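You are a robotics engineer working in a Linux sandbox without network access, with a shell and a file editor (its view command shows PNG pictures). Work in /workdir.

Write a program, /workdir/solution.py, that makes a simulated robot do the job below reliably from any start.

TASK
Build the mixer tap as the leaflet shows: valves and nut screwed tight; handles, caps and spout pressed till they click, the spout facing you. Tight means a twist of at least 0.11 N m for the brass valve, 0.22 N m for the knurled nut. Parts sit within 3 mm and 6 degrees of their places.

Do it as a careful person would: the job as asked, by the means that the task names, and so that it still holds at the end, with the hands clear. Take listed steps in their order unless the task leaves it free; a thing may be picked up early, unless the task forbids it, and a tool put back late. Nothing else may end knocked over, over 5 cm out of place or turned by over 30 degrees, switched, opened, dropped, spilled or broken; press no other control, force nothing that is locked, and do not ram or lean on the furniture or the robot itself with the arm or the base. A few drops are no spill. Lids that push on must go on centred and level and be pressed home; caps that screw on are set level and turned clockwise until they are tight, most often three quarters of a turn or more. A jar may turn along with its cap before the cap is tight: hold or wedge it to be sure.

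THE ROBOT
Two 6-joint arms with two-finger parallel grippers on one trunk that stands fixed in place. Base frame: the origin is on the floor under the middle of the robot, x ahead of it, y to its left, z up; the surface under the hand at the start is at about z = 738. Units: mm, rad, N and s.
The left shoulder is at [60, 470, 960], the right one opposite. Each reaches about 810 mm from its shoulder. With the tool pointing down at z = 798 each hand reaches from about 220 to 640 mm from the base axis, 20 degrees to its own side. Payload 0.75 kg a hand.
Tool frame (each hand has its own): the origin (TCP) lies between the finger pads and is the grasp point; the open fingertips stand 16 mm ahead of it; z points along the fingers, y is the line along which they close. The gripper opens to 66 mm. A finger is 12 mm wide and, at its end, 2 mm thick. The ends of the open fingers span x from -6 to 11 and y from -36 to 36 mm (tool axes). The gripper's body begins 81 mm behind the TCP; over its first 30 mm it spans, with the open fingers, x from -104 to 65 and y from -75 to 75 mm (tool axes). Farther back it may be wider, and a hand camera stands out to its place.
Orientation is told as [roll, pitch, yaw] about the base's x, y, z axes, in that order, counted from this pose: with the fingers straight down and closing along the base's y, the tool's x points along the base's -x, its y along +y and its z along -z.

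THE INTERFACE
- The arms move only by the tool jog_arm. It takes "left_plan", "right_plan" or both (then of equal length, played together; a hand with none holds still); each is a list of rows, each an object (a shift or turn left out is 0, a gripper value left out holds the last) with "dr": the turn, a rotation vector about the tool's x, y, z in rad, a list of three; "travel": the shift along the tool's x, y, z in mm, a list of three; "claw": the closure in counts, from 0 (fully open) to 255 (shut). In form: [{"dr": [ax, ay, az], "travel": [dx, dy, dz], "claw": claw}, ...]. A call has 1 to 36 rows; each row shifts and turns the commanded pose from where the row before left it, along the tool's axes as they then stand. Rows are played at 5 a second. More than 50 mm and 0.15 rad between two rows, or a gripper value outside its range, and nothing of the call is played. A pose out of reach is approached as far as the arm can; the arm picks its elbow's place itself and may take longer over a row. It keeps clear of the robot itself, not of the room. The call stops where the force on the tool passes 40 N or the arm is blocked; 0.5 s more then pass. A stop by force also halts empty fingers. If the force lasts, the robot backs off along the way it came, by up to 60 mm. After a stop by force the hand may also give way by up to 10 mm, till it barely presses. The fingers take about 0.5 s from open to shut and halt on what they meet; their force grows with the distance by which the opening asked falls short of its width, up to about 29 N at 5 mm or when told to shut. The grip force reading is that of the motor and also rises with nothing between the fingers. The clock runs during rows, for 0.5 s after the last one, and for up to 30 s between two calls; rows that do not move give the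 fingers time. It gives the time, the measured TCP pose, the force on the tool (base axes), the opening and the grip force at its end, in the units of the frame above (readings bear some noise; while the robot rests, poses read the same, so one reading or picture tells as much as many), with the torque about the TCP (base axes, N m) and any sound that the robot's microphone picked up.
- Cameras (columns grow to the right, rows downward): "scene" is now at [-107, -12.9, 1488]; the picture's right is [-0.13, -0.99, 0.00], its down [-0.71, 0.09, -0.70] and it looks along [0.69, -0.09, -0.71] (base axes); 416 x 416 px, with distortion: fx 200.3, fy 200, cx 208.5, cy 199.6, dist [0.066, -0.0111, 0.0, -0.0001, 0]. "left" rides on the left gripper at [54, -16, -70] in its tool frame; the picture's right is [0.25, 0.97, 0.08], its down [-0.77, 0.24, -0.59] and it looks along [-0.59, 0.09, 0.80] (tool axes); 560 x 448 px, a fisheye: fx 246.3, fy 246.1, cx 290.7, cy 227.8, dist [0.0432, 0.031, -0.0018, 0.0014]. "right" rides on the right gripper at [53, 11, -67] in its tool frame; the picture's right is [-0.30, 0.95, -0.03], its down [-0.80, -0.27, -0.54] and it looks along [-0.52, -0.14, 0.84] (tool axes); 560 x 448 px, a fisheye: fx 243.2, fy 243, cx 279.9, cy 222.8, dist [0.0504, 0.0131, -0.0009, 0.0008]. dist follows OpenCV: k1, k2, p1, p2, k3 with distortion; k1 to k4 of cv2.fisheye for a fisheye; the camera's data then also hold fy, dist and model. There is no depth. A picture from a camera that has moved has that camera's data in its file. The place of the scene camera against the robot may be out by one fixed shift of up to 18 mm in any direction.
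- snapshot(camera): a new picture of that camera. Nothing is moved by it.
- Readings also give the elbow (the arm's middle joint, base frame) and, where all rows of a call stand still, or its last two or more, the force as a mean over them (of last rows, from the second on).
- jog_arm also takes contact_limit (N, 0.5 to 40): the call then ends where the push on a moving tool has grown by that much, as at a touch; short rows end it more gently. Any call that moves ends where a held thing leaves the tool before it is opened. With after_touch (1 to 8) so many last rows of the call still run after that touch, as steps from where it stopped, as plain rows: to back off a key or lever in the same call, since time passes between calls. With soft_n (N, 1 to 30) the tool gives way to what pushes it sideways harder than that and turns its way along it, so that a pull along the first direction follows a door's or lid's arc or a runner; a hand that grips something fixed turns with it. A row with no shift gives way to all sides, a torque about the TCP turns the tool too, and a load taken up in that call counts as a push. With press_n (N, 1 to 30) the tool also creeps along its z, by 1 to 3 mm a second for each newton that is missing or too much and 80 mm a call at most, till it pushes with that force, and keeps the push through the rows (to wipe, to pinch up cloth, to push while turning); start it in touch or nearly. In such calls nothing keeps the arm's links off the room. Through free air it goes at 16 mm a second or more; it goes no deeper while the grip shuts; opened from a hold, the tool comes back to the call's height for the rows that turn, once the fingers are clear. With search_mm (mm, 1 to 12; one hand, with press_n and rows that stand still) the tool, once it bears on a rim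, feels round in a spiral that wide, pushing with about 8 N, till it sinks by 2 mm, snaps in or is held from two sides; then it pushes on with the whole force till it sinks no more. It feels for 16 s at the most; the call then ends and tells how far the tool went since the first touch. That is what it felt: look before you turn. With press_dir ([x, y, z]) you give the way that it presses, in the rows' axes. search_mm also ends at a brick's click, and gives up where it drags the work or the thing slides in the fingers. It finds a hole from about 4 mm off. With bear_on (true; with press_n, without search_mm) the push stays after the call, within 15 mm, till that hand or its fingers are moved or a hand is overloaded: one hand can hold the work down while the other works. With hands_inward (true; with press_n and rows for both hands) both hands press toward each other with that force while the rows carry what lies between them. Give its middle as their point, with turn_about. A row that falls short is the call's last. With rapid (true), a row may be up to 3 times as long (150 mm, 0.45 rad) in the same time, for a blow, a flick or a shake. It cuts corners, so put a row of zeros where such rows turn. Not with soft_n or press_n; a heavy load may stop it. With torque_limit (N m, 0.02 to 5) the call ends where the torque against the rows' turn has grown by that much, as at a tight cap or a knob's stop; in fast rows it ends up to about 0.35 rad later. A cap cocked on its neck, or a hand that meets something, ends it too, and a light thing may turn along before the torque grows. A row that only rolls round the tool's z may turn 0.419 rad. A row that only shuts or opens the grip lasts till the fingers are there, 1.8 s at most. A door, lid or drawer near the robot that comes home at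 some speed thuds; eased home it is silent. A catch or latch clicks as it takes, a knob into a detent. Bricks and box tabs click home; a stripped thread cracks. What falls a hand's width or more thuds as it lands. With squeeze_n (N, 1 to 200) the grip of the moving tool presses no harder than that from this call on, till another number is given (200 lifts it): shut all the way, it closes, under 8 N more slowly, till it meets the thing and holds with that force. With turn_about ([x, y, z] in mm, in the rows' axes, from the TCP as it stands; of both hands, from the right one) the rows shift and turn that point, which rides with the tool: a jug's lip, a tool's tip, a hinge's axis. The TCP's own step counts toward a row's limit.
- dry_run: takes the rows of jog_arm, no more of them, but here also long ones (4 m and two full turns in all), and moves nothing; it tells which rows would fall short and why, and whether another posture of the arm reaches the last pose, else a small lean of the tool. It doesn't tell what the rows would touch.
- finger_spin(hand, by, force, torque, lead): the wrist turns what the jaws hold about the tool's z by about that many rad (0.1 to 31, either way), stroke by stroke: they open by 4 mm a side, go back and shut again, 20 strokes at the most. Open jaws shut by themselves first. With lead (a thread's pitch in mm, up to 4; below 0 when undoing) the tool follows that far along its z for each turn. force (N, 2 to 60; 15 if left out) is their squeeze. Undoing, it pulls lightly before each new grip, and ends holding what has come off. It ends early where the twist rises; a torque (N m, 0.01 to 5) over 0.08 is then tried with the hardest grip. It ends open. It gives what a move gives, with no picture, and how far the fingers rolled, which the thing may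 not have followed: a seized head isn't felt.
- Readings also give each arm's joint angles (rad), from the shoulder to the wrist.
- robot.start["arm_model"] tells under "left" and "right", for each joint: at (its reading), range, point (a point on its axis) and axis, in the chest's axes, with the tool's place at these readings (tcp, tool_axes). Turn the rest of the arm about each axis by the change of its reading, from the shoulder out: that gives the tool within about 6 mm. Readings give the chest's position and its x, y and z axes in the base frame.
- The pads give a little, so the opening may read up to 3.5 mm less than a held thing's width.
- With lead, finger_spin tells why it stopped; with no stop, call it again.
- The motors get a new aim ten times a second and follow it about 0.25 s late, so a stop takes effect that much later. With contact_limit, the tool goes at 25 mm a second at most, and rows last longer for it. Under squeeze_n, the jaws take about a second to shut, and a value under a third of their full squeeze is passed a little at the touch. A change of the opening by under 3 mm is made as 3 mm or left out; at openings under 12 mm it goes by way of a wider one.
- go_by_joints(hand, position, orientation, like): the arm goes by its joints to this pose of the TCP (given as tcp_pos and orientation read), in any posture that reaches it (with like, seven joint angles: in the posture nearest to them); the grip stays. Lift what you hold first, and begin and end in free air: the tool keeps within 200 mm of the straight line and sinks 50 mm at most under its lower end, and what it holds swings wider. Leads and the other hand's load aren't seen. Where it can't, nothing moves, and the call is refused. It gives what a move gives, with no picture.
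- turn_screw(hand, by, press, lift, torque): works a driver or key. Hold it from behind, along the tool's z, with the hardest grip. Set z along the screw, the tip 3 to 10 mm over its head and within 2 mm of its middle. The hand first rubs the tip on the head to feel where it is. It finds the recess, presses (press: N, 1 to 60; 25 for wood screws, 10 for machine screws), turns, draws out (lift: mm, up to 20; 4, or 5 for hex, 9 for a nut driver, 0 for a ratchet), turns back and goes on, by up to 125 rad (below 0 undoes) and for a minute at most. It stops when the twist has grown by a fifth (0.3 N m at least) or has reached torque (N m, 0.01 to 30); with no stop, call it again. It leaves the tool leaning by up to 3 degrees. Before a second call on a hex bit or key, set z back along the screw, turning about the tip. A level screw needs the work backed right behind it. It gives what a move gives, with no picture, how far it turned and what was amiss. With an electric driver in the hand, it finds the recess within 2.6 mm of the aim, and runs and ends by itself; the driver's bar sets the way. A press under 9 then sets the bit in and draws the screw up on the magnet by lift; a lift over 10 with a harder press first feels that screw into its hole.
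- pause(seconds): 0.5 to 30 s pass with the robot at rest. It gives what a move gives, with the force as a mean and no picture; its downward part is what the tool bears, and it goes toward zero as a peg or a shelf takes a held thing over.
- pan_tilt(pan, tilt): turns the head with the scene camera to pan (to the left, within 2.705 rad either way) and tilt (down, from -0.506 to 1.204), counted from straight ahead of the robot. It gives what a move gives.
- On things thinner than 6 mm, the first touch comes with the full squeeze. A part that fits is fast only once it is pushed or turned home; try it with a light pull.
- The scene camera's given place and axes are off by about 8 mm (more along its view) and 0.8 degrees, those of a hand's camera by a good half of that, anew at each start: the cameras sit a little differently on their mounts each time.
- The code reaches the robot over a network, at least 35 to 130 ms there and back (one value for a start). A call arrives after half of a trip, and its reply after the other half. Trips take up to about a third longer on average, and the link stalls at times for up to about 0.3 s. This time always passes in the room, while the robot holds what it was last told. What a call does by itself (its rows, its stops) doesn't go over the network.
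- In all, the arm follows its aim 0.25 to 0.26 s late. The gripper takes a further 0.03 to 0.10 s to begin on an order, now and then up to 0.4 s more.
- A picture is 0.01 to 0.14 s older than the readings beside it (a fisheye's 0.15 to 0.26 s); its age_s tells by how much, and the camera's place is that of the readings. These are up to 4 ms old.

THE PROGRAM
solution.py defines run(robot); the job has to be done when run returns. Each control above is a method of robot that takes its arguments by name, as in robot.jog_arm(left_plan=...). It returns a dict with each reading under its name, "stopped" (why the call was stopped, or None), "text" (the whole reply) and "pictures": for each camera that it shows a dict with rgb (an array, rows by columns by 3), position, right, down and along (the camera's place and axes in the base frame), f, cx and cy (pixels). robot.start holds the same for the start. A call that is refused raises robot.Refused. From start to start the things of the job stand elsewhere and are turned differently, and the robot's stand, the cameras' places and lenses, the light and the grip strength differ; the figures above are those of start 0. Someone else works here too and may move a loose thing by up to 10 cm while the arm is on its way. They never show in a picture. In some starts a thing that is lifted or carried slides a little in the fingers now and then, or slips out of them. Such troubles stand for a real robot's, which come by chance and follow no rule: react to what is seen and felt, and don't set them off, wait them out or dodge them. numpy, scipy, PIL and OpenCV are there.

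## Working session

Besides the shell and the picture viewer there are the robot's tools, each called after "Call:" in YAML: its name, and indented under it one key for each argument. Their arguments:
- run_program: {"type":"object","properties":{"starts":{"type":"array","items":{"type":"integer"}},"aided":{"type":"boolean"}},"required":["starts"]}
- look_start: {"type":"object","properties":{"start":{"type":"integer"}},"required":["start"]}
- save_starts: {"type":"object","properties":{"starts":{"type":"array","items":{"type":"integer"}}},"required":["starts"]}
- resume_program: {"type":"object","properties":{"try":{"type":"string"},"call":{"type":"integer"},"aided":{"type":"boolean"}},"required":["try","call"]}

Start 0 reads:
t: 0.0
left_tcp_pos: [338.1, 104.8, 1007.6]
left_orientation: [0.011, 0.01, 0.0]
left_contact_force: [-0.1, -0.2, -0.4]
left_wrist_torque: [-0.01, 0.01, 0.0]
left_width: 66.0
left_gripper_force: 0.2
left_joint angles: [0.92, 0.365, 0.0, 1.246, 0.002, 1.546, 0.918]
left_elbow: [158.2, 341.0, 1218.9]
right_tcp_pos: [315.1, -161.3, 1092.0]
right_orientation: [-0.009, 0.007, 0.002]
right_contact_force: [-0.6, 0.5, 0.7]
right_wrist_torque: [0.0, 0.0, -0.02]
right_width: 66.0
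right_gripper_force: 0.1
right_joint angles: [0.88, 0.159, 0.0, 1.262, 0.0, 1.733, 0.878]
right_elbow: [128.0, -387.9, 1247.0]
chest position: [0.3, -0.0, 960.0]
chest axes: [[1.0, 0.0002, 0.0], [-0.0002, 1.0, 0.0], [0.0, 0.0, 1.0]]
head pan, tilt: [-0.129, 0.794]
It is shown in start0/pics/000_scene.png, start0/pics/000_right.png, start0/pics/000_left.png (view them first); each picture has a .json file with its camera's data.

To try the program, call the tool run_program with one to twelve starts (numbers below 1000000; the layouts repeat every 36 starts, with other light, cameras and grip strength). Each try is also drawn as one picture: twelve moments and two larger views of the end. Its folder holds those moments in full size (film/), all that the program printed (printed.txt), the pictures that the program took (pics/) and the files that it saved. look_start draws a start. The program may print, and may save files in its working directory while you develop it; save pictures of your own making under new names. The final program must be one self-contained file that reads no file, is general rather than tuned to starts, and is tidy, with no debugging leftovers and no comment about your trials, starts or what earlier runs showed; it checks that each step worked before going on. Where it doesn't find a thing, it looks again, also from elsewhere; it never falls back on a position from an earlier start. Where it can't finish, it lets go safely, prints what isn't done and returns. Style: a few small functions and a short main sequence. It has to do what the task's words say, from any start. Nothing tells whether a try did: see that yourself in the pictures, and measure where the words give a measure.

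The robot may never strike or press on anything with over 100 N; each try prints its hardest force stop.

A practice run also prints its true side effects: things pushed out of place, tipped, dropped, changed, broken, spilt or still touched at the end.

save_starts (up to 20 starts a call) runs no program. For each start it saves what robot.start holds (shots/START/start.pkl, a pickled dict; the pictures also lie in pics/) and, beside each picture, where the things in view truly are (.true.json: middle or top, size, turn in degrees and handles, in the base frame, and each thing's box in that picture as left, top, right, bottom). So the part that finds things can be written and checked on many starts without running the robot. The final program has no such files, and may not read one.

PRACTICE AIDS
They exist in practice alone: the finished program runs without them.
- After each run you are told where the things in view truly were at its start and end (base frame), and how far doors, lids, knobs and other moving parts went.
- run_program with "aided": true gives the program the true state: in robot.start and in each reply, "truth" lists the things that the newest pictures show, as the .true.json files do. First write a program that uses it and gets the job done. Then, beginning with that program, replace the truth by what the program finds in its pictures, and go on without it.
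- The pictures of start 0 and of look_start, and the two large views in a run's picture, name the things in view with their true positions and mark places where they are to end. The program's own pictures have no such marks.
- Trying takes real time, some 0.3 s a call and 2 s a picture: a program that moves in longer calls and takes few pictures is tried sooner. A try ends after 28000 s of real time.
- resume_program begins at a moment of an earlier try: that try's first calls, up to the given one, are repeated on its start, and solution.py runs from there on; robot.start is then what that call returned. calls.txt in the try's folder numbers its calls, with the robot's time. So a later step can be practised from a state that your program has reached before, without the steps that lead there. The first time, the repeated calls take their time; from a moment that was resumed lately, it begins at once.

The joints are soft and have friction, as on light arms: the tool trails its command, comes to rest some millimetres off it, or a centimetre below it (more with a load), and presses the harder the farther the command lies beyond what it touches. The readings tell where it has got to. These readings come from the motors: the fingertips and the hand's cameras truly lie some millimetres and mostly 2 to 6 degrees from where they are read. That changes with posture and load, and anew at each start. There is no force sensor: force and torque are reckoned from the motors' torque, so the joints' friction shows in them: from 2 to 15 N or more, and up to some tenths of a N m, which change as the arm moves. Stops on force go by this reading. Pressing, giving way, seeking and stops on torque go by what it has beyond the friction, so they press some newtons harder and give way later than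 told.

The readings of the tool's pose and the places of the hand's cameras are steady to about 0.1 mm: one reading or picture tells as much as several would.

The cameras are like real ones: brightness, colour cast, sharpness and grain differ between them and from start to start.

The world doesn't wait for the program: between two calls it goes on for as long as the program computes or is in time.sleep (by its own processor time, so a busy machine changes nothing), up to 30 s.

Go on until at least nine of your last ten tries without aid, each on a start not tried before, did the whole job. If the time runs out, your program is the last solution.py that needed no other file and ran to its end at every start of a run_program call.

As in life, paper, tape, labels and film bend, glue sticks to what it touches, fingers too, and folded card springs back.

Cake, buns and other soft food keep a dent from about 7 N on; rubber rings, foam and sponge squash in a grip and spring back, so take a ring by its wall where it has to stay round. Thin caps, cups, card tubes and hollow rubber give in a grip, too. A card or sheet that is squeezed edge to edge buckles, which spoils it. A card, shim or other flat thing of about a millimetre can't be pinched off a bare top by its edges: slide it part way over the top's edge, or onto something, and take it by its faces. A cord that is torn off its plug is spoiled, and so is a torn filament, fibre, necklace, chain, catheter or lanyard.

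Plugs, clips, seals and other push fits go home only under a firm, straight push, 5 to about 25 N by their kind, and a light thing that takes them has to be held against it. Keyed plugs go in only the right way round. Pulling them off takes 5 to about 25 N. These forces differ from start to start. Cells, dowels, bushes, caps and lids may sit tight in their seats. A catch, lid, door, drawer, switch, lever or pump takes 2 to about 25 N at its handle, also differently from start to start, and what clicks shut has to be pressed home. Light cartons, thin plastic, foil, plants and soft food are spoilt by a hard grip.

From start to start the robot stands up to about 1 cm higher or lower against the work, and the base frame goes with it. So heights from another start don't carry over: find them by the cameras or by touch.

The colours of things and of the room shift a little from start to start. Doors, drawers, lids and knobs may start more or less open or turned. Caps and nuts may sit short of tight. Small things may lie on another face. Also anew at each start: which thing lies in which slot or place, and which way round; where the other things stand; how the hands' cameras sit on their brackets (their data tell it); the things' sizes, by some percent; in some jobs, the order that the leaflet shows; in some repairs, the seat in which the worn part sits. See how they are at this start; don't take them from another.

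```bash
cd /workdir && ls -laR . | head -50 && cat start0/pics/*.json && nproc && free -g && python3 -c "import cv2, numpy, scipy; print(cv2.__version__, numpy.__version__, scipy.__version__)"
```

```text
.:
total 16
drwxr-xr-x  4 agent agent 4096 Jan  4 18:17 .
drwxr-xr-x 22 root  root  4096 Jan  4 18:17 ..
drwxr-xr-x  2 agent agent 4096 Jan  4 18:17 pics
drwxr-xr-x  3 agent agent 4096 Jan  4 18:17 start0

./pics:
total 8
drwxr-xr-x 2 agent agent 4096 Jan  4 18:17 .
drwxr-xr-x 4 agent agent 4096 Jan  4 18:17 ..

./start0:
total 12
drwxr-xr-x 3 agent agent 4096 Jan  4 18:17 .
drwxr-xr-x 4 agent agent 4096 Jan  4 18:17 ..
drwxr-xr-x 2 agent agent 4096 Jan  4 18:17 pics

./start0/pics:
total 836
drwxr-xr-x 2 agent agent   4096 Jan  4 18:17 .
drwxr-xr-x 3 agent agent   4096 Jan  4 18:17 ..
-rw-r--r-- 1 agent agent    271 Jan  1  1970 000_left.json
-rw-r--r-- 1 agent agent 303292 Jan  1  1970 000_left.png
-rw-r--r-- 1 agent agent    274 Jan  1  1970 000_right.json
-rw-r--r-- 1 agent agent 282876 Jan  1  1970 000_right.png
-rw-r--r-- 1 agent agent    273 Jan  1  1970 000_scene.json
-rw-r--r-- 1 agent agent 240325 Jan  1  1970 000_scene.png
{"position": [285.7, 88.0, 1077.6], "right": [-0.2477, 0.9668, -0.0632], "down": [0.7769, 0.2372, 0.5833], "along": [0.5789, 0.0953, -0.8097], "f": 246.3, "cx": 290.7, "cy": 227.8, "fy": 246.1, "dist": [0.0432, 0.031, -0.0018, 0.0014], "model": "fisheye", "age_s": 0.174}{"position": [262.7, -149.1, 1158.7], "right": [0.2984, 0.9543, 0.0173], "down": [0.8028, -0.2607, 0.5362], "along": [0.5163, -0.1461, -0.8439], "f": 243.2, "cx": 279.9, "cy": 222.8, "fy": 243.0, "dist": [0.0504, 0.0131, -0.0009, 0.0008], "model": "fisheye", "age_s": 0.189}{"position": [-107.0, -12.9, 1488.0], "right": [-0.1282, -0.9917, 0.0], "down": [-0.7076, 0.0915, -0.7007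], "along": [0.6949, -0.0899, -0.7135], "f": 200.3, "cx": 208.5, "cy": 199.6, "fy": 200.0, "dist": [0.066, -0.0111, 0.0, -0.0001, 0], "model": "radial", "age_s": 0.096}2
               total        used        free      shared  buff/cache   available
Mem:               3           0           3           0           0           3
Swap:              0           0           0
4.12.0 2.3.5 1.16.1
```

View /workdir/start0/pics/000_scene.png

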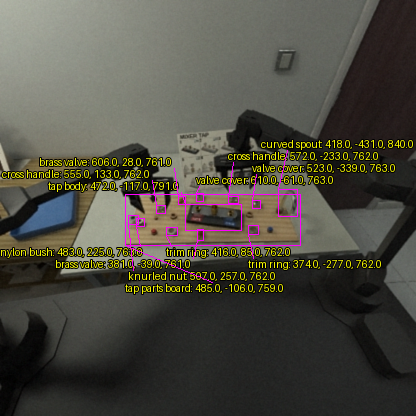

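View /workdir/start0/pics/000_right.png

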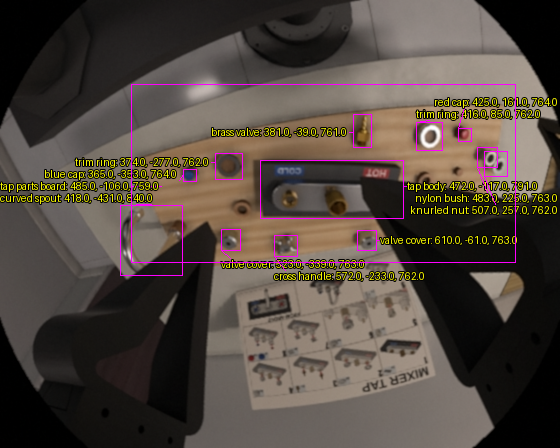

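View /workdir/start0/pics/000_left.png

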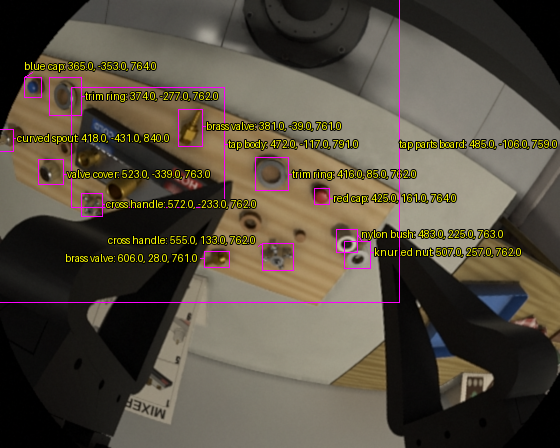

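Call:
save_starts:
  starts: [0,1,2,3,4,5,6,7,8,9,10,11]

```text
shots/0: start.pkl, pics/000_scene.true.json, pics/000_right.true.json, pics/000_left.true.json
shots/1: start.pkl, pics/000_scene.true.json, pics/000_right.true.json, pics/000_left.true.json
shots/2: start.pkl, pics/000_scene.true.json, pics/000_right.true.json, pics/000_left.true.json
shots/3: start.pkl, pics/000_scene.true.json, pics/000_right.true.json, pics/000_left.true.json
shots/4: start.pkl, pics/000_scene.true.json, pics/000_right.true.json, pics/000_left.true.json
shots/5: start.pkl, pics/000_scene.true.json, pics/000_right.true.json, pics/000_left.true.json
shots/6: start.pkl, pics/000_scene.true.json, pics/000_right.true.json, pics/000_left.true.json
shots/7: start.pkl, pics/000_scene.true.json, pics/000_right.true.json, pics/000_left.true.json
shots/8: start.pkl, pics/000_scene.true.json, pics/000_right.true.json, pics/000_left.true.json
shots/9: start.pkl, pics/000_scene.true.json, pics/000_right.true.json, pics/000_left.true.json
shots/10: start.pkl, pics/000_scene.true.json, pics/000_right.true.json, pics/000_left.true.json
shots/11: start.pkl, pics/000_scene.true.json, pics/000_right.true.json, pics/000_left.true.json
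```

Call:
look_start:
  start: 1

```text
t: 0.0
left_tcp_pos: [352.7, 30.4, 969.2]
left_orientation: [0.013, 0.007, 0.0]
left_contact_force: [-0.2, -0.9, -0.3]
left_wrist_torque: [0.02, 0.01, -0.03]
left_width: 66.0
left_gripper_force: 0.0
left_joint angles: [0.984, 0.663, 0.0, 0.878, 0.0, 1.616, 0.983]
left_elbow: [188.0, 277.0, 1160.1]
right_tcp_pos: [388.1, -325.7, 1065.0]
right_orientation: [-0.004, 0.011, 0.004]
right_contact_force: [-0.4, 0.0, 0.5]
right_wrist_torque: [-0.01, -0.04, 0.0]
right_width: 66.0
right_gripper_force: 0.1
right_joint angles: [0.414, 0.003, 0.0, 1.552, 0.0, 1.597, 0.41]
right_elbow: [116.1, -446.1, 1260.0]
chest position: [-0.1, -0.1, 960.0]
chest axes: [[1.0, 0.0, 0.0], [0.0, 1.0, 0.0], [0.0, 0.0, 1.0]]
head pan, tilt: [-0.204, 0.993]
pictures: runs/002_start1/pics/000_scene.png, runs/002_start1/pics/000_right.png, runs/002_start1/pics/000_left.png
```

```bash
cd /workdir && cat shots/0/pics/000_scene.true.json; echo; cat shots/0/pics/000_right.true.json; echo; python3 -c "
import pickle
d=pickle.load(open('shots/0/start.pkl','rb'))
for k,v in d.items():
    if k=='pictures':
        for c,p in v.items(): print(c,{a:(b if a!='rgb' else b.shape) for a,b in p.items()})
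    else: print(k,v)
"
```

```text
{"time_s": 0.0, "things": [{"name": "tap body", "centre": [472.0, -117.0, 791.0], "size": [249.0, 105.0, 81.0], "yaw": -107.0, "tilt": 0, "foot_top_z": [750.0, 831.0], "box": [185, 204, 241, 230]}, {"name": "trim ring", "centre": [416.0, 85.0, 762.0], "size": [44.0, 44.0, 9.0], "yaw": -97.0, "tilt": 0, "foot_top_z": [758.0, 766.0], "box": [166, 227, 177, 235]}, {"name": "valve cover", "centre": [610.0, -61.0, 763.0], "size": [36.0, 36.0, 27.0], "yaw": 89.0, "tilt": 0, "foot_top_z": [750.0, 777.0], "box": [196, 193, 203, 201]}, {"name": "trim ring", "centre": [374.0, -277.0, 762.0], "size": [44.0, 44.0, 9.0], "yaw": -97.0, "tilt": 0, "foot_top_z": [758.0, 766.0], "box": [248, 225, 258, 234]}, {"name": "valve cover", "centre": [523.0, -339.0, 763.0], "size": [36.0, 36.0, 27.0], "yaw": -20.0, "tilt": 0, "foot_top_z": [750.0, 777.0], "box": [252, 200, 260, 208]}, {"name": "nylon bush", "centre": [483.0, 225.0, 763.0], "size": [31.0, 31.0, 27.0], "yaw": -135.0, "tilt": 0, "foot_top_z": [750.0, 777.0], "box": [136, 218, 144, 226]}, {"name": "brass valve", "centre": [381.0, -39.0, 761.0], "size": [24.0, 21.0, 52.0], "yaw": -107.0, "tilt": 90, "foot_top_z": [750.0, 771.0], "box": [197, 229, 203, 240]}, {"name": "cross handle", "centre": [555.0, 133.0, 762.0], "size": [54.0, 54.0, 24.0], "yaw": -59.0, "tilt": 0, "foot_top_z": [750.0, 774.0], "box": [156, 205, 165, 213]}, {"name": "red cap", "centre": [425.0, 161.0, 764.0], "size": [20.0, 20.0, 14.0], "yaw": -97.0, "tilt": 0, "foot_top_z": [757.0, 772.0]}, {"name": "brass valve", "centre": [606.0, 28.0, 761.0], "size": [24.0, 21.0, 52.0], "yaw": 46.0, "tilt": 90, "foot_top_z": [750.0, 771.0], "box": [178, 196, 185, 204]}, {"name": "cross handle", "centre": [572.0, -233.0, 762.0], "size": [54.0,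 54.0, 24.0], "yaw": 132.0, "tilt": 0, "foot_top_z": [750.0, 774.0], "box": [228, 196, 238, 203]}, {"name": "blue cap", "centre": [365.0, -353.0, 764.0], "size": [20.0, 20.0, 14.0], "yaw": -97.0, "tilt": 0, "foot_top_z": [757.0, 772.0]}, {"name": "knurled nut", "centre": [507.0, 257.0, 762.0], "size": [41.0, 41.0, 23.0], "yaw": 158.0, "tilt": 0, "foot_top_z": [750.0, 773.0], "box": [128, 215, 138, 224]}, {"name": "curved spout", "centre": [418.0, -431.0, 840.0], "size": [25.0, 115.0, 179.0], "yaw": -97.0, "tilt": 3, "foot_top_z": [748.0, 932.0], "box": [278, 189, 297, 216]}, {"name": "tap parts board", "centre": [485.0, -106.0, 759.0], "size": [747.0, 287.0, 40.0], "yaw": -97.0, "tilt": 0, "foot_top_z": [738.0, 779.0], "box": [125, 194, 300, 245]}]}
{"time_s": 0.0, "things": [{"name": "tap body", "centre": [472.0, -117.0, 791.0], "size": [249.0, 105.0, 81.0], "yaw": -107.0, "tilt": 0, "foot_top_z": [750.0, 831.0], "box": [260, 160, 403, 218]}, {"name": "trim ring", "centre": [416.0, 85.0, 762.0], "size": [44.0, 44.0, 9.0], "yaw": -97.0, "tilt": 0, "foot_top_z": [758.0, 766.0], "box": [416, 122, 442, 150]}, {"name": "valve cover", "centre": [610.0, -61.0, 763.0], "size": [36.0, 36.0, 27.0], "yaw": 89.0, "tilt": 0, "foot_top_z": [750.0, 777.0], "box": [357, 230, 376, 250]}, {"name": "trim ring", "centre": [374.0, -277.0, 762.0], "size": [44.0, 44.0, 9.0], "yaw": -97.0, "tilt": 0, "foot_top_z": [758.0, 766.0], "box": [215, 153, 242, 179]}, {"name": "valve cover", "centre": [523.0, -339.0, 763.0], "size": [36.0, 36.0, 27.0], "yaw": -20.0, "tilt": 0, "foot_top_z": [750.0, 777.0], "box": [221, 229, 240, 250]}, {"name": "nylon bush", "centre": [483.0, 225.0, 763.0], "size": [31.0, 31.0, 27.0], "yaw": -135.0, "tilt": 0, "foot_top_z": [750.0, 777.0], "box": [477, 147, 497, 167]},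 {"name": "brass valve", "centre": [381.0, -39.0, 761.0], "size": [24.0, 21.0, 52.0], "yaw": -107.0, "tilt": 90, "foot_top_z": [750.0, 771.0], "box": [353, 114, 371, 147]}, {"name": "cross handle", "centre": [555.0, 133.0, 762.0], "size": [54.0, 54.0, 24.0], "yaw": -59.0, "tilt": 0, "foot_top_z": [750.0, 774.0]}, {"name": "red cap", "centre": [425.0, 161.0, 764.0], "size": [20.0, 20.0, 14.0], "yaw": -97.0, "tilt": 0, "foot_top_z": [757.0, 772.0], "box": [458, 128, 471, 141]}, {"name": "brass valve", "centre": [606.0, 28.0, 761.0], "size": [24.0, 21.0, 52.0], "yaw": 46.0, "tilt": 90, "foot_top_z": [750.0, 771.0]}, {"name": "cross handle", "centre": [572.0, -233.0, 762.0], "size": [54.0, 54.0, 24.0], "yaw": 132.0, "tilt": 0, "foot_top_z": [750.0, 774.0], "box": [274, 235, 297, 256]}, {"name": "blue cap", "centre": [365.0, -353.0, 764.0], "size": [20.0, 20.0, 14.0], "yaw": -97.0, "tilt": 0, "foot_top_z": [757.0, 772.0], "box": [183, 169, 196, 181]}, {"name": "knurled nut", "centre": [507.0, 257.0, 762.0], "size": [41.0, 41.0, 23.0], "yaw": 158.0, "tilt": 0, "foot_top_z": [750.0, 773.0], "box": [484, 151, 507, 176]}, {"name": "curved spout", "centre": [418.0, -431.0, 840.0], "size": [25.0, 115.0, 179.0], "yaw": -97.0, "tilt": 3, "foot_top_z": [748.0, 932.0], "box": [120, 205, 182, 275]}, {"name": "tap parts board", "centre": [485.0, -106.0, 759.0], "size": [747.0, 287.0, 40.0], "yaw": -97.0, "tilt": 0, "foot_top_z": [738.0, 779.0], "box": [131, 84, 515, 262]}]}
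stopped None
text t: 0.0
left_tcp_pos: [338.1, 104.8, 1007.6]
left_orientation: [0.011, 0.01, 0.0]
left_contact_force: [-0.1, -0.2, -0.4]
left_wrist_torque: [-0.01, 0.01, 0.0]
left_width: 66.0
left_gripper_force: 0.2
left_joint angles: [0.92, 0.365, 0.0, 1.246, 0.002, 1.546, 0.918]
left_elbow: [158.2, 341.0, 1218.9]
right_tcp_pos: [315.1, -161.3, 1092.0]
right_orientation: [-0.009, 0.007, 0.002]
right_contact_force: [-0.6, 0.5, 0.7]
right_wrist_torque: [0.0, 0.0, -0.02]
right_width: 66.0
right_gripper_force: 0.1
right_joint angles: [0.88, 0.159, 0.0, 1.262, 0.0, 1.733, 0.878]
right_elbow: [128.0, -387.9, 1247.0]
chest position: [0.3, -0.0, 960.0]
chest axes: [[1.0, 0.0002, 0.0], [-0.0002, 1.0, 0.0], [0.0, 0.0, 1.0]]
head pan, tilt: [-0.129, 0.794]
t 0.0
left_tcp_pos [338.1, 104.8, 1007.6]
left_orientation [0.011, 0.01, 0.0]
left_contact_force [-0.1, -0.2, -0.4]
left_wrist_torque [-0.01, 0.01, 0.0]
left_width 66.0
left_gripper_force 0.2
left_joint angles [0.92, 0.365, 0.0, 1.246, 0.002, 1.546, 0.918]
left_elbow [158.2, 341.0, 1218.9]
right_tcp_pos [315.1, -161.3, 1092.0]
right_orientation [-0.009, 0.007, 0.002]
right_contact_force [-0.6, 0.5, 0.7]
right_wrist_torque [0.0, 0.0, -0.02]
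right_width 66.0
right_gripper_force 0.1
right_joint angles [0.88, 0.159, 0.0, 1.262, 0.0, 1.733, 0.878]
right_elbow [128.0, -387.9, 1247.0]
chest position [0.3, -0.0, 960.0]
chest axes [[1.0, 0.0002, 0.0], [-0.0002, 1.0, 0.0], [0.0, 0.0, 1.0]]
head pan, tilt [-0.129, 0.794]
scene {'position': array([-107. ,  -12.9, 1488. ]), 'right': array([-0.1282, -0.9917,  0.    ]), 'down': array([-0.7076,  0.0915, -0.7007]), 'along': array([ 0.6949, -0.0899, -0.7135]), 'f': 200.3, 'cx': 208.5, 'cy': 199.6, 'fy': 200.0, 'dist': array([ 0.066 , -0.0111,  0.    , -0.0001,  0.    ]), 'model': 'radial', 'age_s': 0.096, 'rgb': (416, 416, 3)}
right {'position': array([ 262.7, -149.1, 1158.7]), 'right': array([0.2984, 0.9543, 0.0173]), 'down': array([ 0.8028, -0.2607,  0.5362]), 'along': array([ 0.5163, -0.1461, -0.8439]), 'f': 243.2, 'cx': 279.9, 'cy': 222.8, 'fy': 243.0, 'dist': array([ 0.0504,  0.0131, -0.0009,  0.0008]), 'model': 'fisheye', 'age_s': 0.189, 'rgb': (448, 560, 3)}
left {'position': array([ 285.7,   88. , 1077.6]), 'right': array([-0.2477,  0.9668, -0.0632]), 'down': array([0.7769, 0.2372, 0.5833]), 'along': array([ 0.5789,  0.0953, -0.8097]), 'f': 246.3, 'cx': 290.7, 'cy': 227.8, 'fy': 246.1, 'dist': array([ 0.0432,  0.031 , -0.0018,  0.0014]), 'model': 'fisheye', 'age_s': 0.174, 'rgb': (448, 560, 3)}
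arm_model {'left': {'at': [0.91926, 0.36408, 0.0, 1.24599, 0.00262, 1.54654, 0.91857], 'range': [[-3.05433, 3.05433], [-1.81514, 1.22173], [0.0, 0.0], [0.03491, 3.10669], [-3.05433, 3.05433], [-1.8326, 2.19911], [-3.05433, 3.05433]], 'point': [[60.0, 470.0, -48.0], [60.0, 470.0, 0.0], [60.0, 470.0, 0.0], [158.5, 340.8, 259.1], [279.7, 181.9, 251.3], [340.3, 102.5, 247.4], [339.1, 103.5, 142.6]], 'axis': [[0.0, 0.0, -1.0], [0.7951, 0.6064, 0.0], [0.0, 0.0, 0.0], [0.7951, 0.6064, 0.0], [-0.606, 0.7945, 0.0393], [0.7951, 0.6065, -0.0026], [0.0111, -0.0103, 0.9999]], 'slides': [False, False, False, False, False, False, False], 'tcp': [338.2, 104.5, 47.6], 'tool_axes': [[-0.9999, -0.0002, 0.0103], [-0.0001, 0.9999, 0.0103], [-0.0103, 0.0103, -0.9999]]}, 'right': {'at': [0.88034, 0.15865, 0.0, 1.26187, 0.00035, 1.73364, 0.87825], 'range': [[-3.05433, 3.05433], [-1.81514, 1.22173], [0.0, 0.0], [0.03491, 3.10669], [-3.05433, 3.05433], [-1.8326, 2.19911], [-3.05433, 3.05433]], 'point': [[60.0, -470.0, -48.1], [60.0, -470.0, 0.0], [60.0, -470.0, 0.0], [127.7, -388.1, 286.8], [253.6, -235.7, 316.7], [316.6, -159.4, 331.7], [315.7, -160.4, 227.0]], 'axis': [[0.0, 0.0, 1.0], [-0.7709, 0.6369, 0.0], [0.0, 0.0, 0.0], [-0.7709, 0.6369, 0.0], [0.6297, 0.7623, 0.1496], [-0.771, 0.6369, 0.0004], [-0.0083, -0.0095, -0.9999]], 'slides': [False, False, False, False, False, False, False], 'tcp': [315.0, -161.3, 132.0], 'tool_axes': [[-1.0, -0.0013, 0.0076], [-0.0014, 1.0, -0.0095], [-0.0075, -0.0095, -0.9999]]}}
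```

```bash
cd /workdir && mkdir -p tmp && python3 -c "
import cv2
for s in [0,1]:
    im=cv2.imread(f'shots/{s}/pics/000_right.png')
    cv2.imwrite(f'tmp/r{s}.png',cv2.resize(im,None,fx=2.5,fy=2.5,interpolation=cv2.INTER_CUBIC))
"
```

```text
(no output)
```

View /workdir/tmp/r0.png

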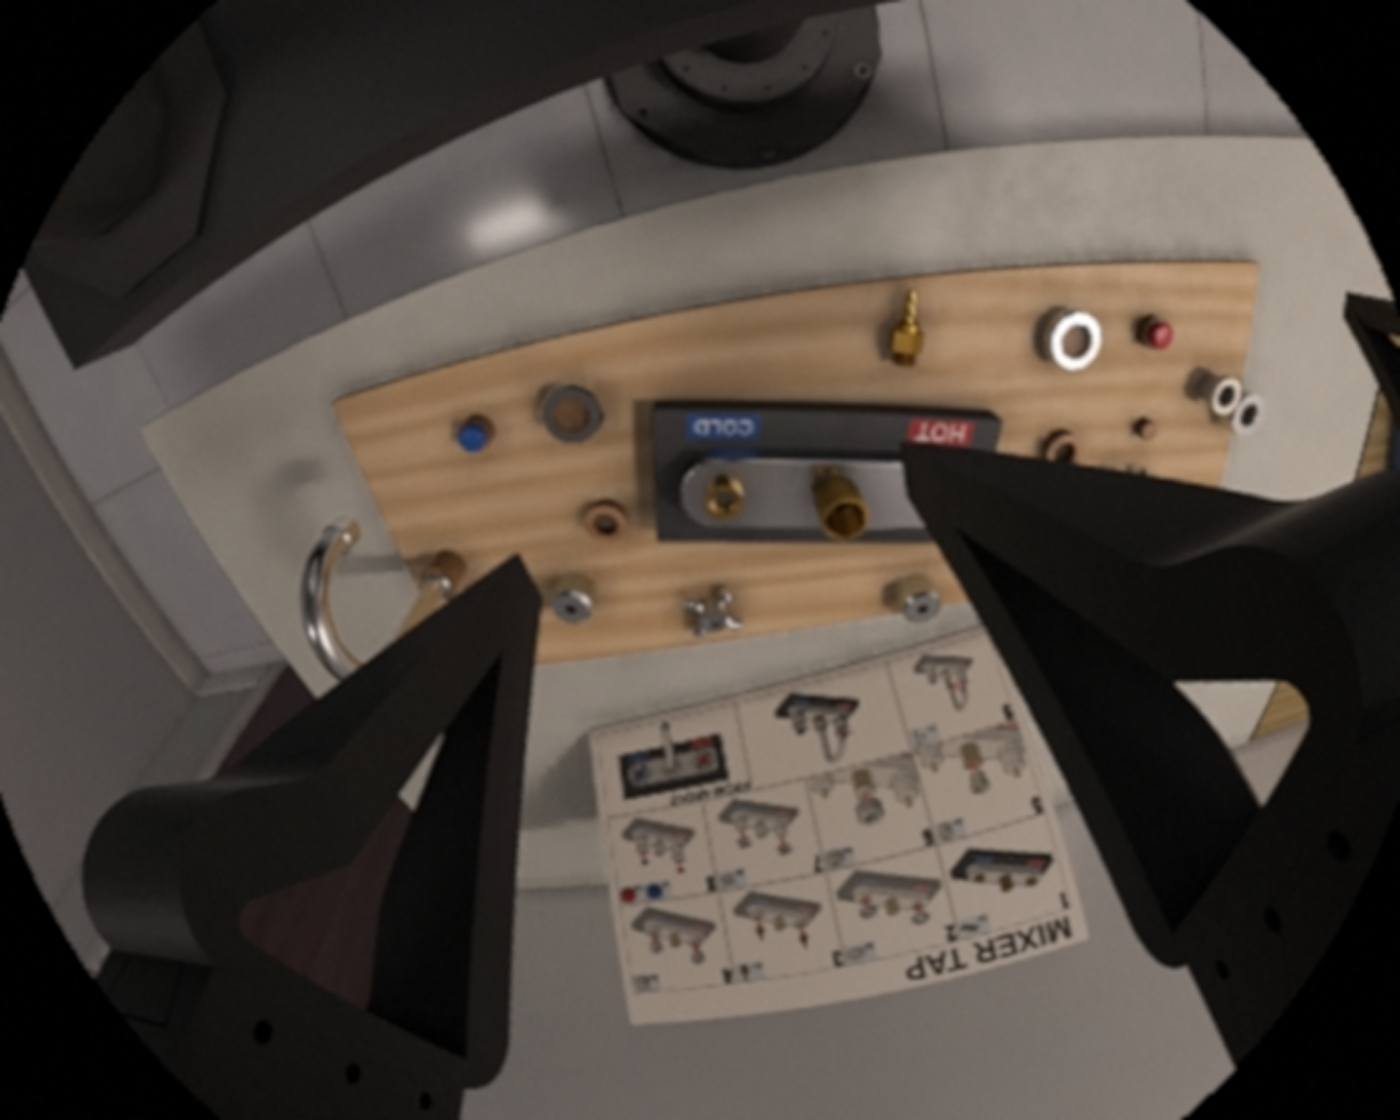

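```bash
cd /workdir && cat > tmp/list.py <<'E'
import json,sys
for s in map(int,sys.argv[1:]):
    seen={}
    for c in ['scene','right','left']:
        for t in json.load(open(f'shots/{s}/pics/000_{c}.true.json'))['things']:
            seen[(t['name'],tuple(t['centre']))]=t
    print('--- start',s)
    for k,t in sorted(seen.items()):
        print('  ',t['name'].ljust(16),t['centre'],t['size'],t['yaw'],t['tilt'],t['foot_top_z'],{a:b for a,b in t.items() if a not in('name','centre','size','yaw','tilt','foot_top_z','box')})
E
python3 tmp/list.py 1 2 3 4 5; python3 -c "
import cv2,numpy as np
ims=[cv2.resize(cv2.imread(f'shots/{s}/pics/000_scene.png'),None,fx=1.1,fy=1.1) for s in range(12)]
cv2.imwrite('tmp/m.png',np.vstack([np.hstack(ims[i*4:i*4+4]) for i in range(3)]))
ims=[cv2.imread(f'shots/{s}/pics/000_right.png')[::-1,::-1] for s in range(12)]
cv2.imwrite('tmp/m2.png',np.vstack([np.hstack(ims[i*3:i*3+3]) for i in range(4)]))
"
```

```text
--- start 1
   blue cap         [391.0, -388.0, 758.0] [20.0, 20.0, 15.0] -89.0 0 [751.0, 765.0] {}
   brass valve      [453.0, -374.0, 754.0] [25.0, 21.0, 52.0] 83.0 90 [744.0, 765.0] {}
   brass valve      [540.0, -10.0, 754.0] [25.0, 21.0, 52.0] -154.0 90 [744.0, 765.0] {}
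   cross handle     [547.0, 131.0, 756.0] [54.0, 54.0, 24.0] 63.0 0 [744.0, 768.0] {}
   cross handle     [589.0, -94.0, 756.0] [54.0, 54.0, 24.0] 22.0 0 [744.0, 768.0] {}
   curved spout     [455.0, -459.0, 835.0] [25.0, 117.0, 181.0] -88.0 3 [741.0, 928.0] {}
   knurled nut      [413.0, 223.0, 756.0] [42.0, 42.0, 24.0] -148.0 0 [744.0, 767.0] {}
   nylon bush       [537.0, 216.0, 757.0] [31.0, 31.0, 27.0] 2.0 0 [744.0, 771.0] {}
   red cap          [378.0, 135.0, 758.0] [20.0, 20.0, 15.0] -89.0 0 [751.0, 765.0] {}
   tap body         [393.0, -131.0, 785.0] [252.0, 107.0, 82.0] 128.0 0 [744.0, 826.0] {}
   tap parts board  [477.0, -124.0, 752.0] [756.0, 291.0, 41.0] -89.0 0 [732.0, 773.0] {}
   trim ring        [380.0, 58.0, 756.0] [45.0, 45.0, 9.0] -89.0 0 [751.0, 760.0] {}
   trim ring        [389.0, -311.0, 756.0] [45.0, 45.0, 9.0] -89.0 0 [751.0, 760.0] {}
   valve cover      [352.0, -363.0, 757.0] [37.0, 37.0, 27.0] -96.0 0 [744.0, 771.0] {}
   valve cover      [540.0, 59.0, 757.0] [37.0, 37.0, 27.0] 153.0 0 [744.0, 771.0] {}
--- start 2
   blue cap         [422.0, -325.0, 758.0] [20.0, 20.0, 14.0] 6.0 0 [751.0, 765.0] {}
   brass valve      [449.0, -214.0, 754.0] [24.0, 20.0, 50.0] -157.0 90 [744.0, 764.0] {}
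   brass valve      [504.0, 79.0, 754.0] [24.0, 20.0, 50.0] -126.0 90 [744.0, 764.0] {}
   cross handle     [424.0, 329.0, 744.0] [52.0, 52.0, 23.0] 13.0 0 [733.0, 756.0] {}
   cross handle     [579.0, -301.0, 755.0] [52.0, 52.0, 23.0] 101.0 0 [744.0, 767.0] {}
   curved spout     [487.0, -389.0, 831.0] [24.0, 112.0, 174.0] -85.0 3 [741.0, 920.0] {}
   knurled nut      [544.0, 154.0, 755.0] [40.0, 40.0, 23.0] -61.0 0 [744.0, 766.0] {}
   nylon bush       [464.0, 241.0, 757.0] [30.0, 30.0, 26.0] 159.0 0 [744.0, 770.0] {}
   red cap          [377.0, 175.0, 758.0] [20.0, 20.0, 14.0] -85.0 0 [751.0, 765.0] {}
   tap body         [493.0, -51.0, 783.0] [241.0, 102.0, 79.0] -140.0 0 [744.0, 823.0] {}
   tap parts board  [488.0, -67.0, 752.0] [724.0, 279.0, 39.0] -85.0 0 [733.0, 772.0] {}
   trim ring        [384.0, 101.0, 755.0] [43.0, 43.0, 8.0] -85.0 0 [751.0, 760.0] {}
   trim ring        [415.0, -251.0, 755.0] [43.0, 43.0, 8.0] -85.0 0 [751.0, 760.0] {}
   valve cover      [365.0, -398.0, 752.0] [35.0, 35.0, 26.0] -120.0 26 [729.0, 775.0] {}
   valve cover      [382.0, 239.0, 757.0] [35.0, 35.0, 26.0] 40.0 0 [744.0, 770.0] {}
--- start 3
   blue cap         [278.0, -333.0, 773.0] [20.0, 20.0, 15.0] -97.0 0 [765.0, 780.0] {}
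   brass valve      [292.0, 19.0, 769.0] [24.0, 21.0, 52.0] 84.0 90 [758.0, 779.0] {}
   brass valve      [503.0, -66.0, 769.0] [24.0, 21.0, 52.0] 16.0 90 [758.0, 779.0] {}
   cross handle     [447.0, -436.0, 770.0] [54.0, 54.0, 24.0] -139.0 0 [758.0, 782.0] {}
   cross handle     [497.0, 218.0, 770.0] [54.0, 54.0, 24.0] -51.0 0 [758.0, 782.0] {}
   curved spout     [329.0, -412.0, 849.0] [25.0, 116.0, 180.0] -97.0 3 [756.0, 941.0] {}
   knurled nut      [413.0, 205.0, 770.0] [41.0, 41.0, 24.0] 108.0 0 [758.0, 782.0] {}
   nylon bush       [359.0, 279.0, 772.0] [31.0, 31.0, 27.0] 72.0 0 [758.0, 785.0] {}
   red cap          [345.0, 182.0, 773.0] [20.0, 20.0, 15.0] -97.0 0 [765.0, 780.0] {}
   tap body         [445.0, -196.0, 798.0] [250.0, 106.0, 82.0] 170.0 1 [756.0, 840.0] {}
   tap parts board  [402.0, -87.0, 767.0] [750.0, 288.0, 40.0] -97.0 0 [747.0, 787.0] {}
   trim ring        [288.0, -256.0, 770.0] [44.0, 44.0, 9.0] -97.0 0 [766.0, 775.0] {}
   trim ring        [335.0, 106.0, 770.0] [44.0, 44.0, 9.0] -97.0 0 [766.0, 775.0] {}
   valve cover      [428.0, 7.0, 772.0] [37.0, 37.0, 27.0] 64.0 0 [758.0, 785.0] {}
   valve cover      [512.0, 20.0, 772.0] [37.0, 37.0, 27.0] 34.0 0 [758.0, 785.0] {}
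--- start 4
   blue cap         [385.0, -384.0, 756.0] [20.0, 20.0, 14.0] -84.0 0 [749.0, 763.0] {}
   brass valve      [333.0, -93.0, 753.0] [24.0, 21.0, 52.0] 57.0 90 [742.0, 763.0] {}
   brass valve      [339.0, -13.0, 753.0] [24.0, 21.0, 52.0] 20.0 90 [742.0, 763.0] {}
   cross handle     [456.0, 293.0, 743.0] [53.0, 53.0, 24.0] 2.0 0 [731.0, 754.0] {}
   cross handle     [584.0, -147.0, 754.0] [53.0, 53.0, 24.0] -118.0 0 [742.0, 766.0] {}
   curved spout     [453.0, -449.0, 832.0] [25.0, 115.0, 178.0] -84.0 3 [740.0, 923.0] {}
   knurled nut      [363.0, 242.0, 754.0] [41.0, 41.0, 23.0] 170.0 0 [742.0, 765.0] {}
   nylon bush       [333.0, 198.0, 755.0] [31.0, 31.0, 27.0] -64.0 0 [742.0, 769.0] {}
   red cap          [335.0, 129.0, 756.0] [20.0, 20.0, 14.0] -84.0 0 [749.0, 763.0] {}
   tap body         [463.0, -117.0, 783.0] [248.0, 105.0, 81.0] -84.0 0 [742.0, 823.0] {}
   tap leaflet      [782.0, -109.0, 863.0] [420.0, 193.0, 265.0] -90.0 0 [731.0, 996.0] {}
   tap parts board  [450.0, -119.0, 751.0] [744.0, 286.0, 40.0] -84.0 0 [731.0, 771.0] {}
   trim ring        [342.0, 53.0, 754.0] [44.0, 44.0, 9.0] -84.0 0 [750.0, 758.0] {}
   trim ring        [378.0, -308.0, 754.0] [44.0, 44.0, 9.0] -84.0 0 [750.0, 758.0] {}
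   valve cover      [509.0, 43.0, 755.0] [36.0, 36.0, 27.0] -26.0 0 [742.0, 769.0] {}
   valve cover      [588.0, -85.0, 755.0] [36.0, 36.0, 27.0] 112.0 0 [742.0, 769.0] {}
--- start 5
   blue cap         [378.0, -297.0, 757.0] [21.0, 21.0, 15.0] -90.0 0 [750.0, 765.0] {}
   brass valve      [381.0, 45.0, 753.0] [25.0, 22.0, 54.0] -72.0 90 [743.0, 764.0] {}
   brass valve      [438.0, -233.0, 753.0] [25.0, 22.0, 54.0] -179.0 90 [743.0, 764.0] {}
   cross handle     [494.0, 215.0, 755.0] [56.0, 56.0, 25.0] 139.0 0 [743.0, 767.0] {}
   cross handle     [610.0, -13.0, 755.0] [56.0, 56.0, 25.0] 130.0 0 [743.0, 767.0] {}
   curved spout     [442.0, -371.0, 836.0] [26.0, 119.0, 185.0] -90.0 3 [740.0, 931.0] {}
   knurled nut      [436.0, 270.0, 755.0] [43.0, 43.0, 24.0] 153.0 0 [743.0, 767.0] {}
   nylon bush       [461.0, 402.0, 745.0] [32.0, 32.0, 28.0] -164.0 0 [731.0, 758.0] {}
   red cap          [375.0, 238.0, 757.0] [21.0, 21.0, 15.0] -90.0 0 [750.0, 765.0] {}
   tap body         [479.0, -28.0, 785.0] [258.0, 109.0, 84.0] -84.0 0 [743.0, 827.0] {}
   tap parts board  [471.0, -29.0, 752.0] [773.0, 297.0, 42.0] -90.0 0 [731.0, 772.0] {}
   trim ring        [375.0, 159.0, 755.0] [46.0, 46.0, 9.0] -90.0 0 [751.0, 759.0] {}
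   trim ring        [377.0, -218.0, 755.0] [46.0, 46.0, 9.0] -90.0 0 [751.0, 759.0] {}
   valve cover      [329.0, -326.0, 756.0] [38.0, 38.0, 28.0] -97.0 0 [743.0, 770.0] {}
   valve cover      [558.0, 82.0, 756.0] [38.0, 38.0, 28.0] 56.0 0 [743.0, 770.0] {}
```

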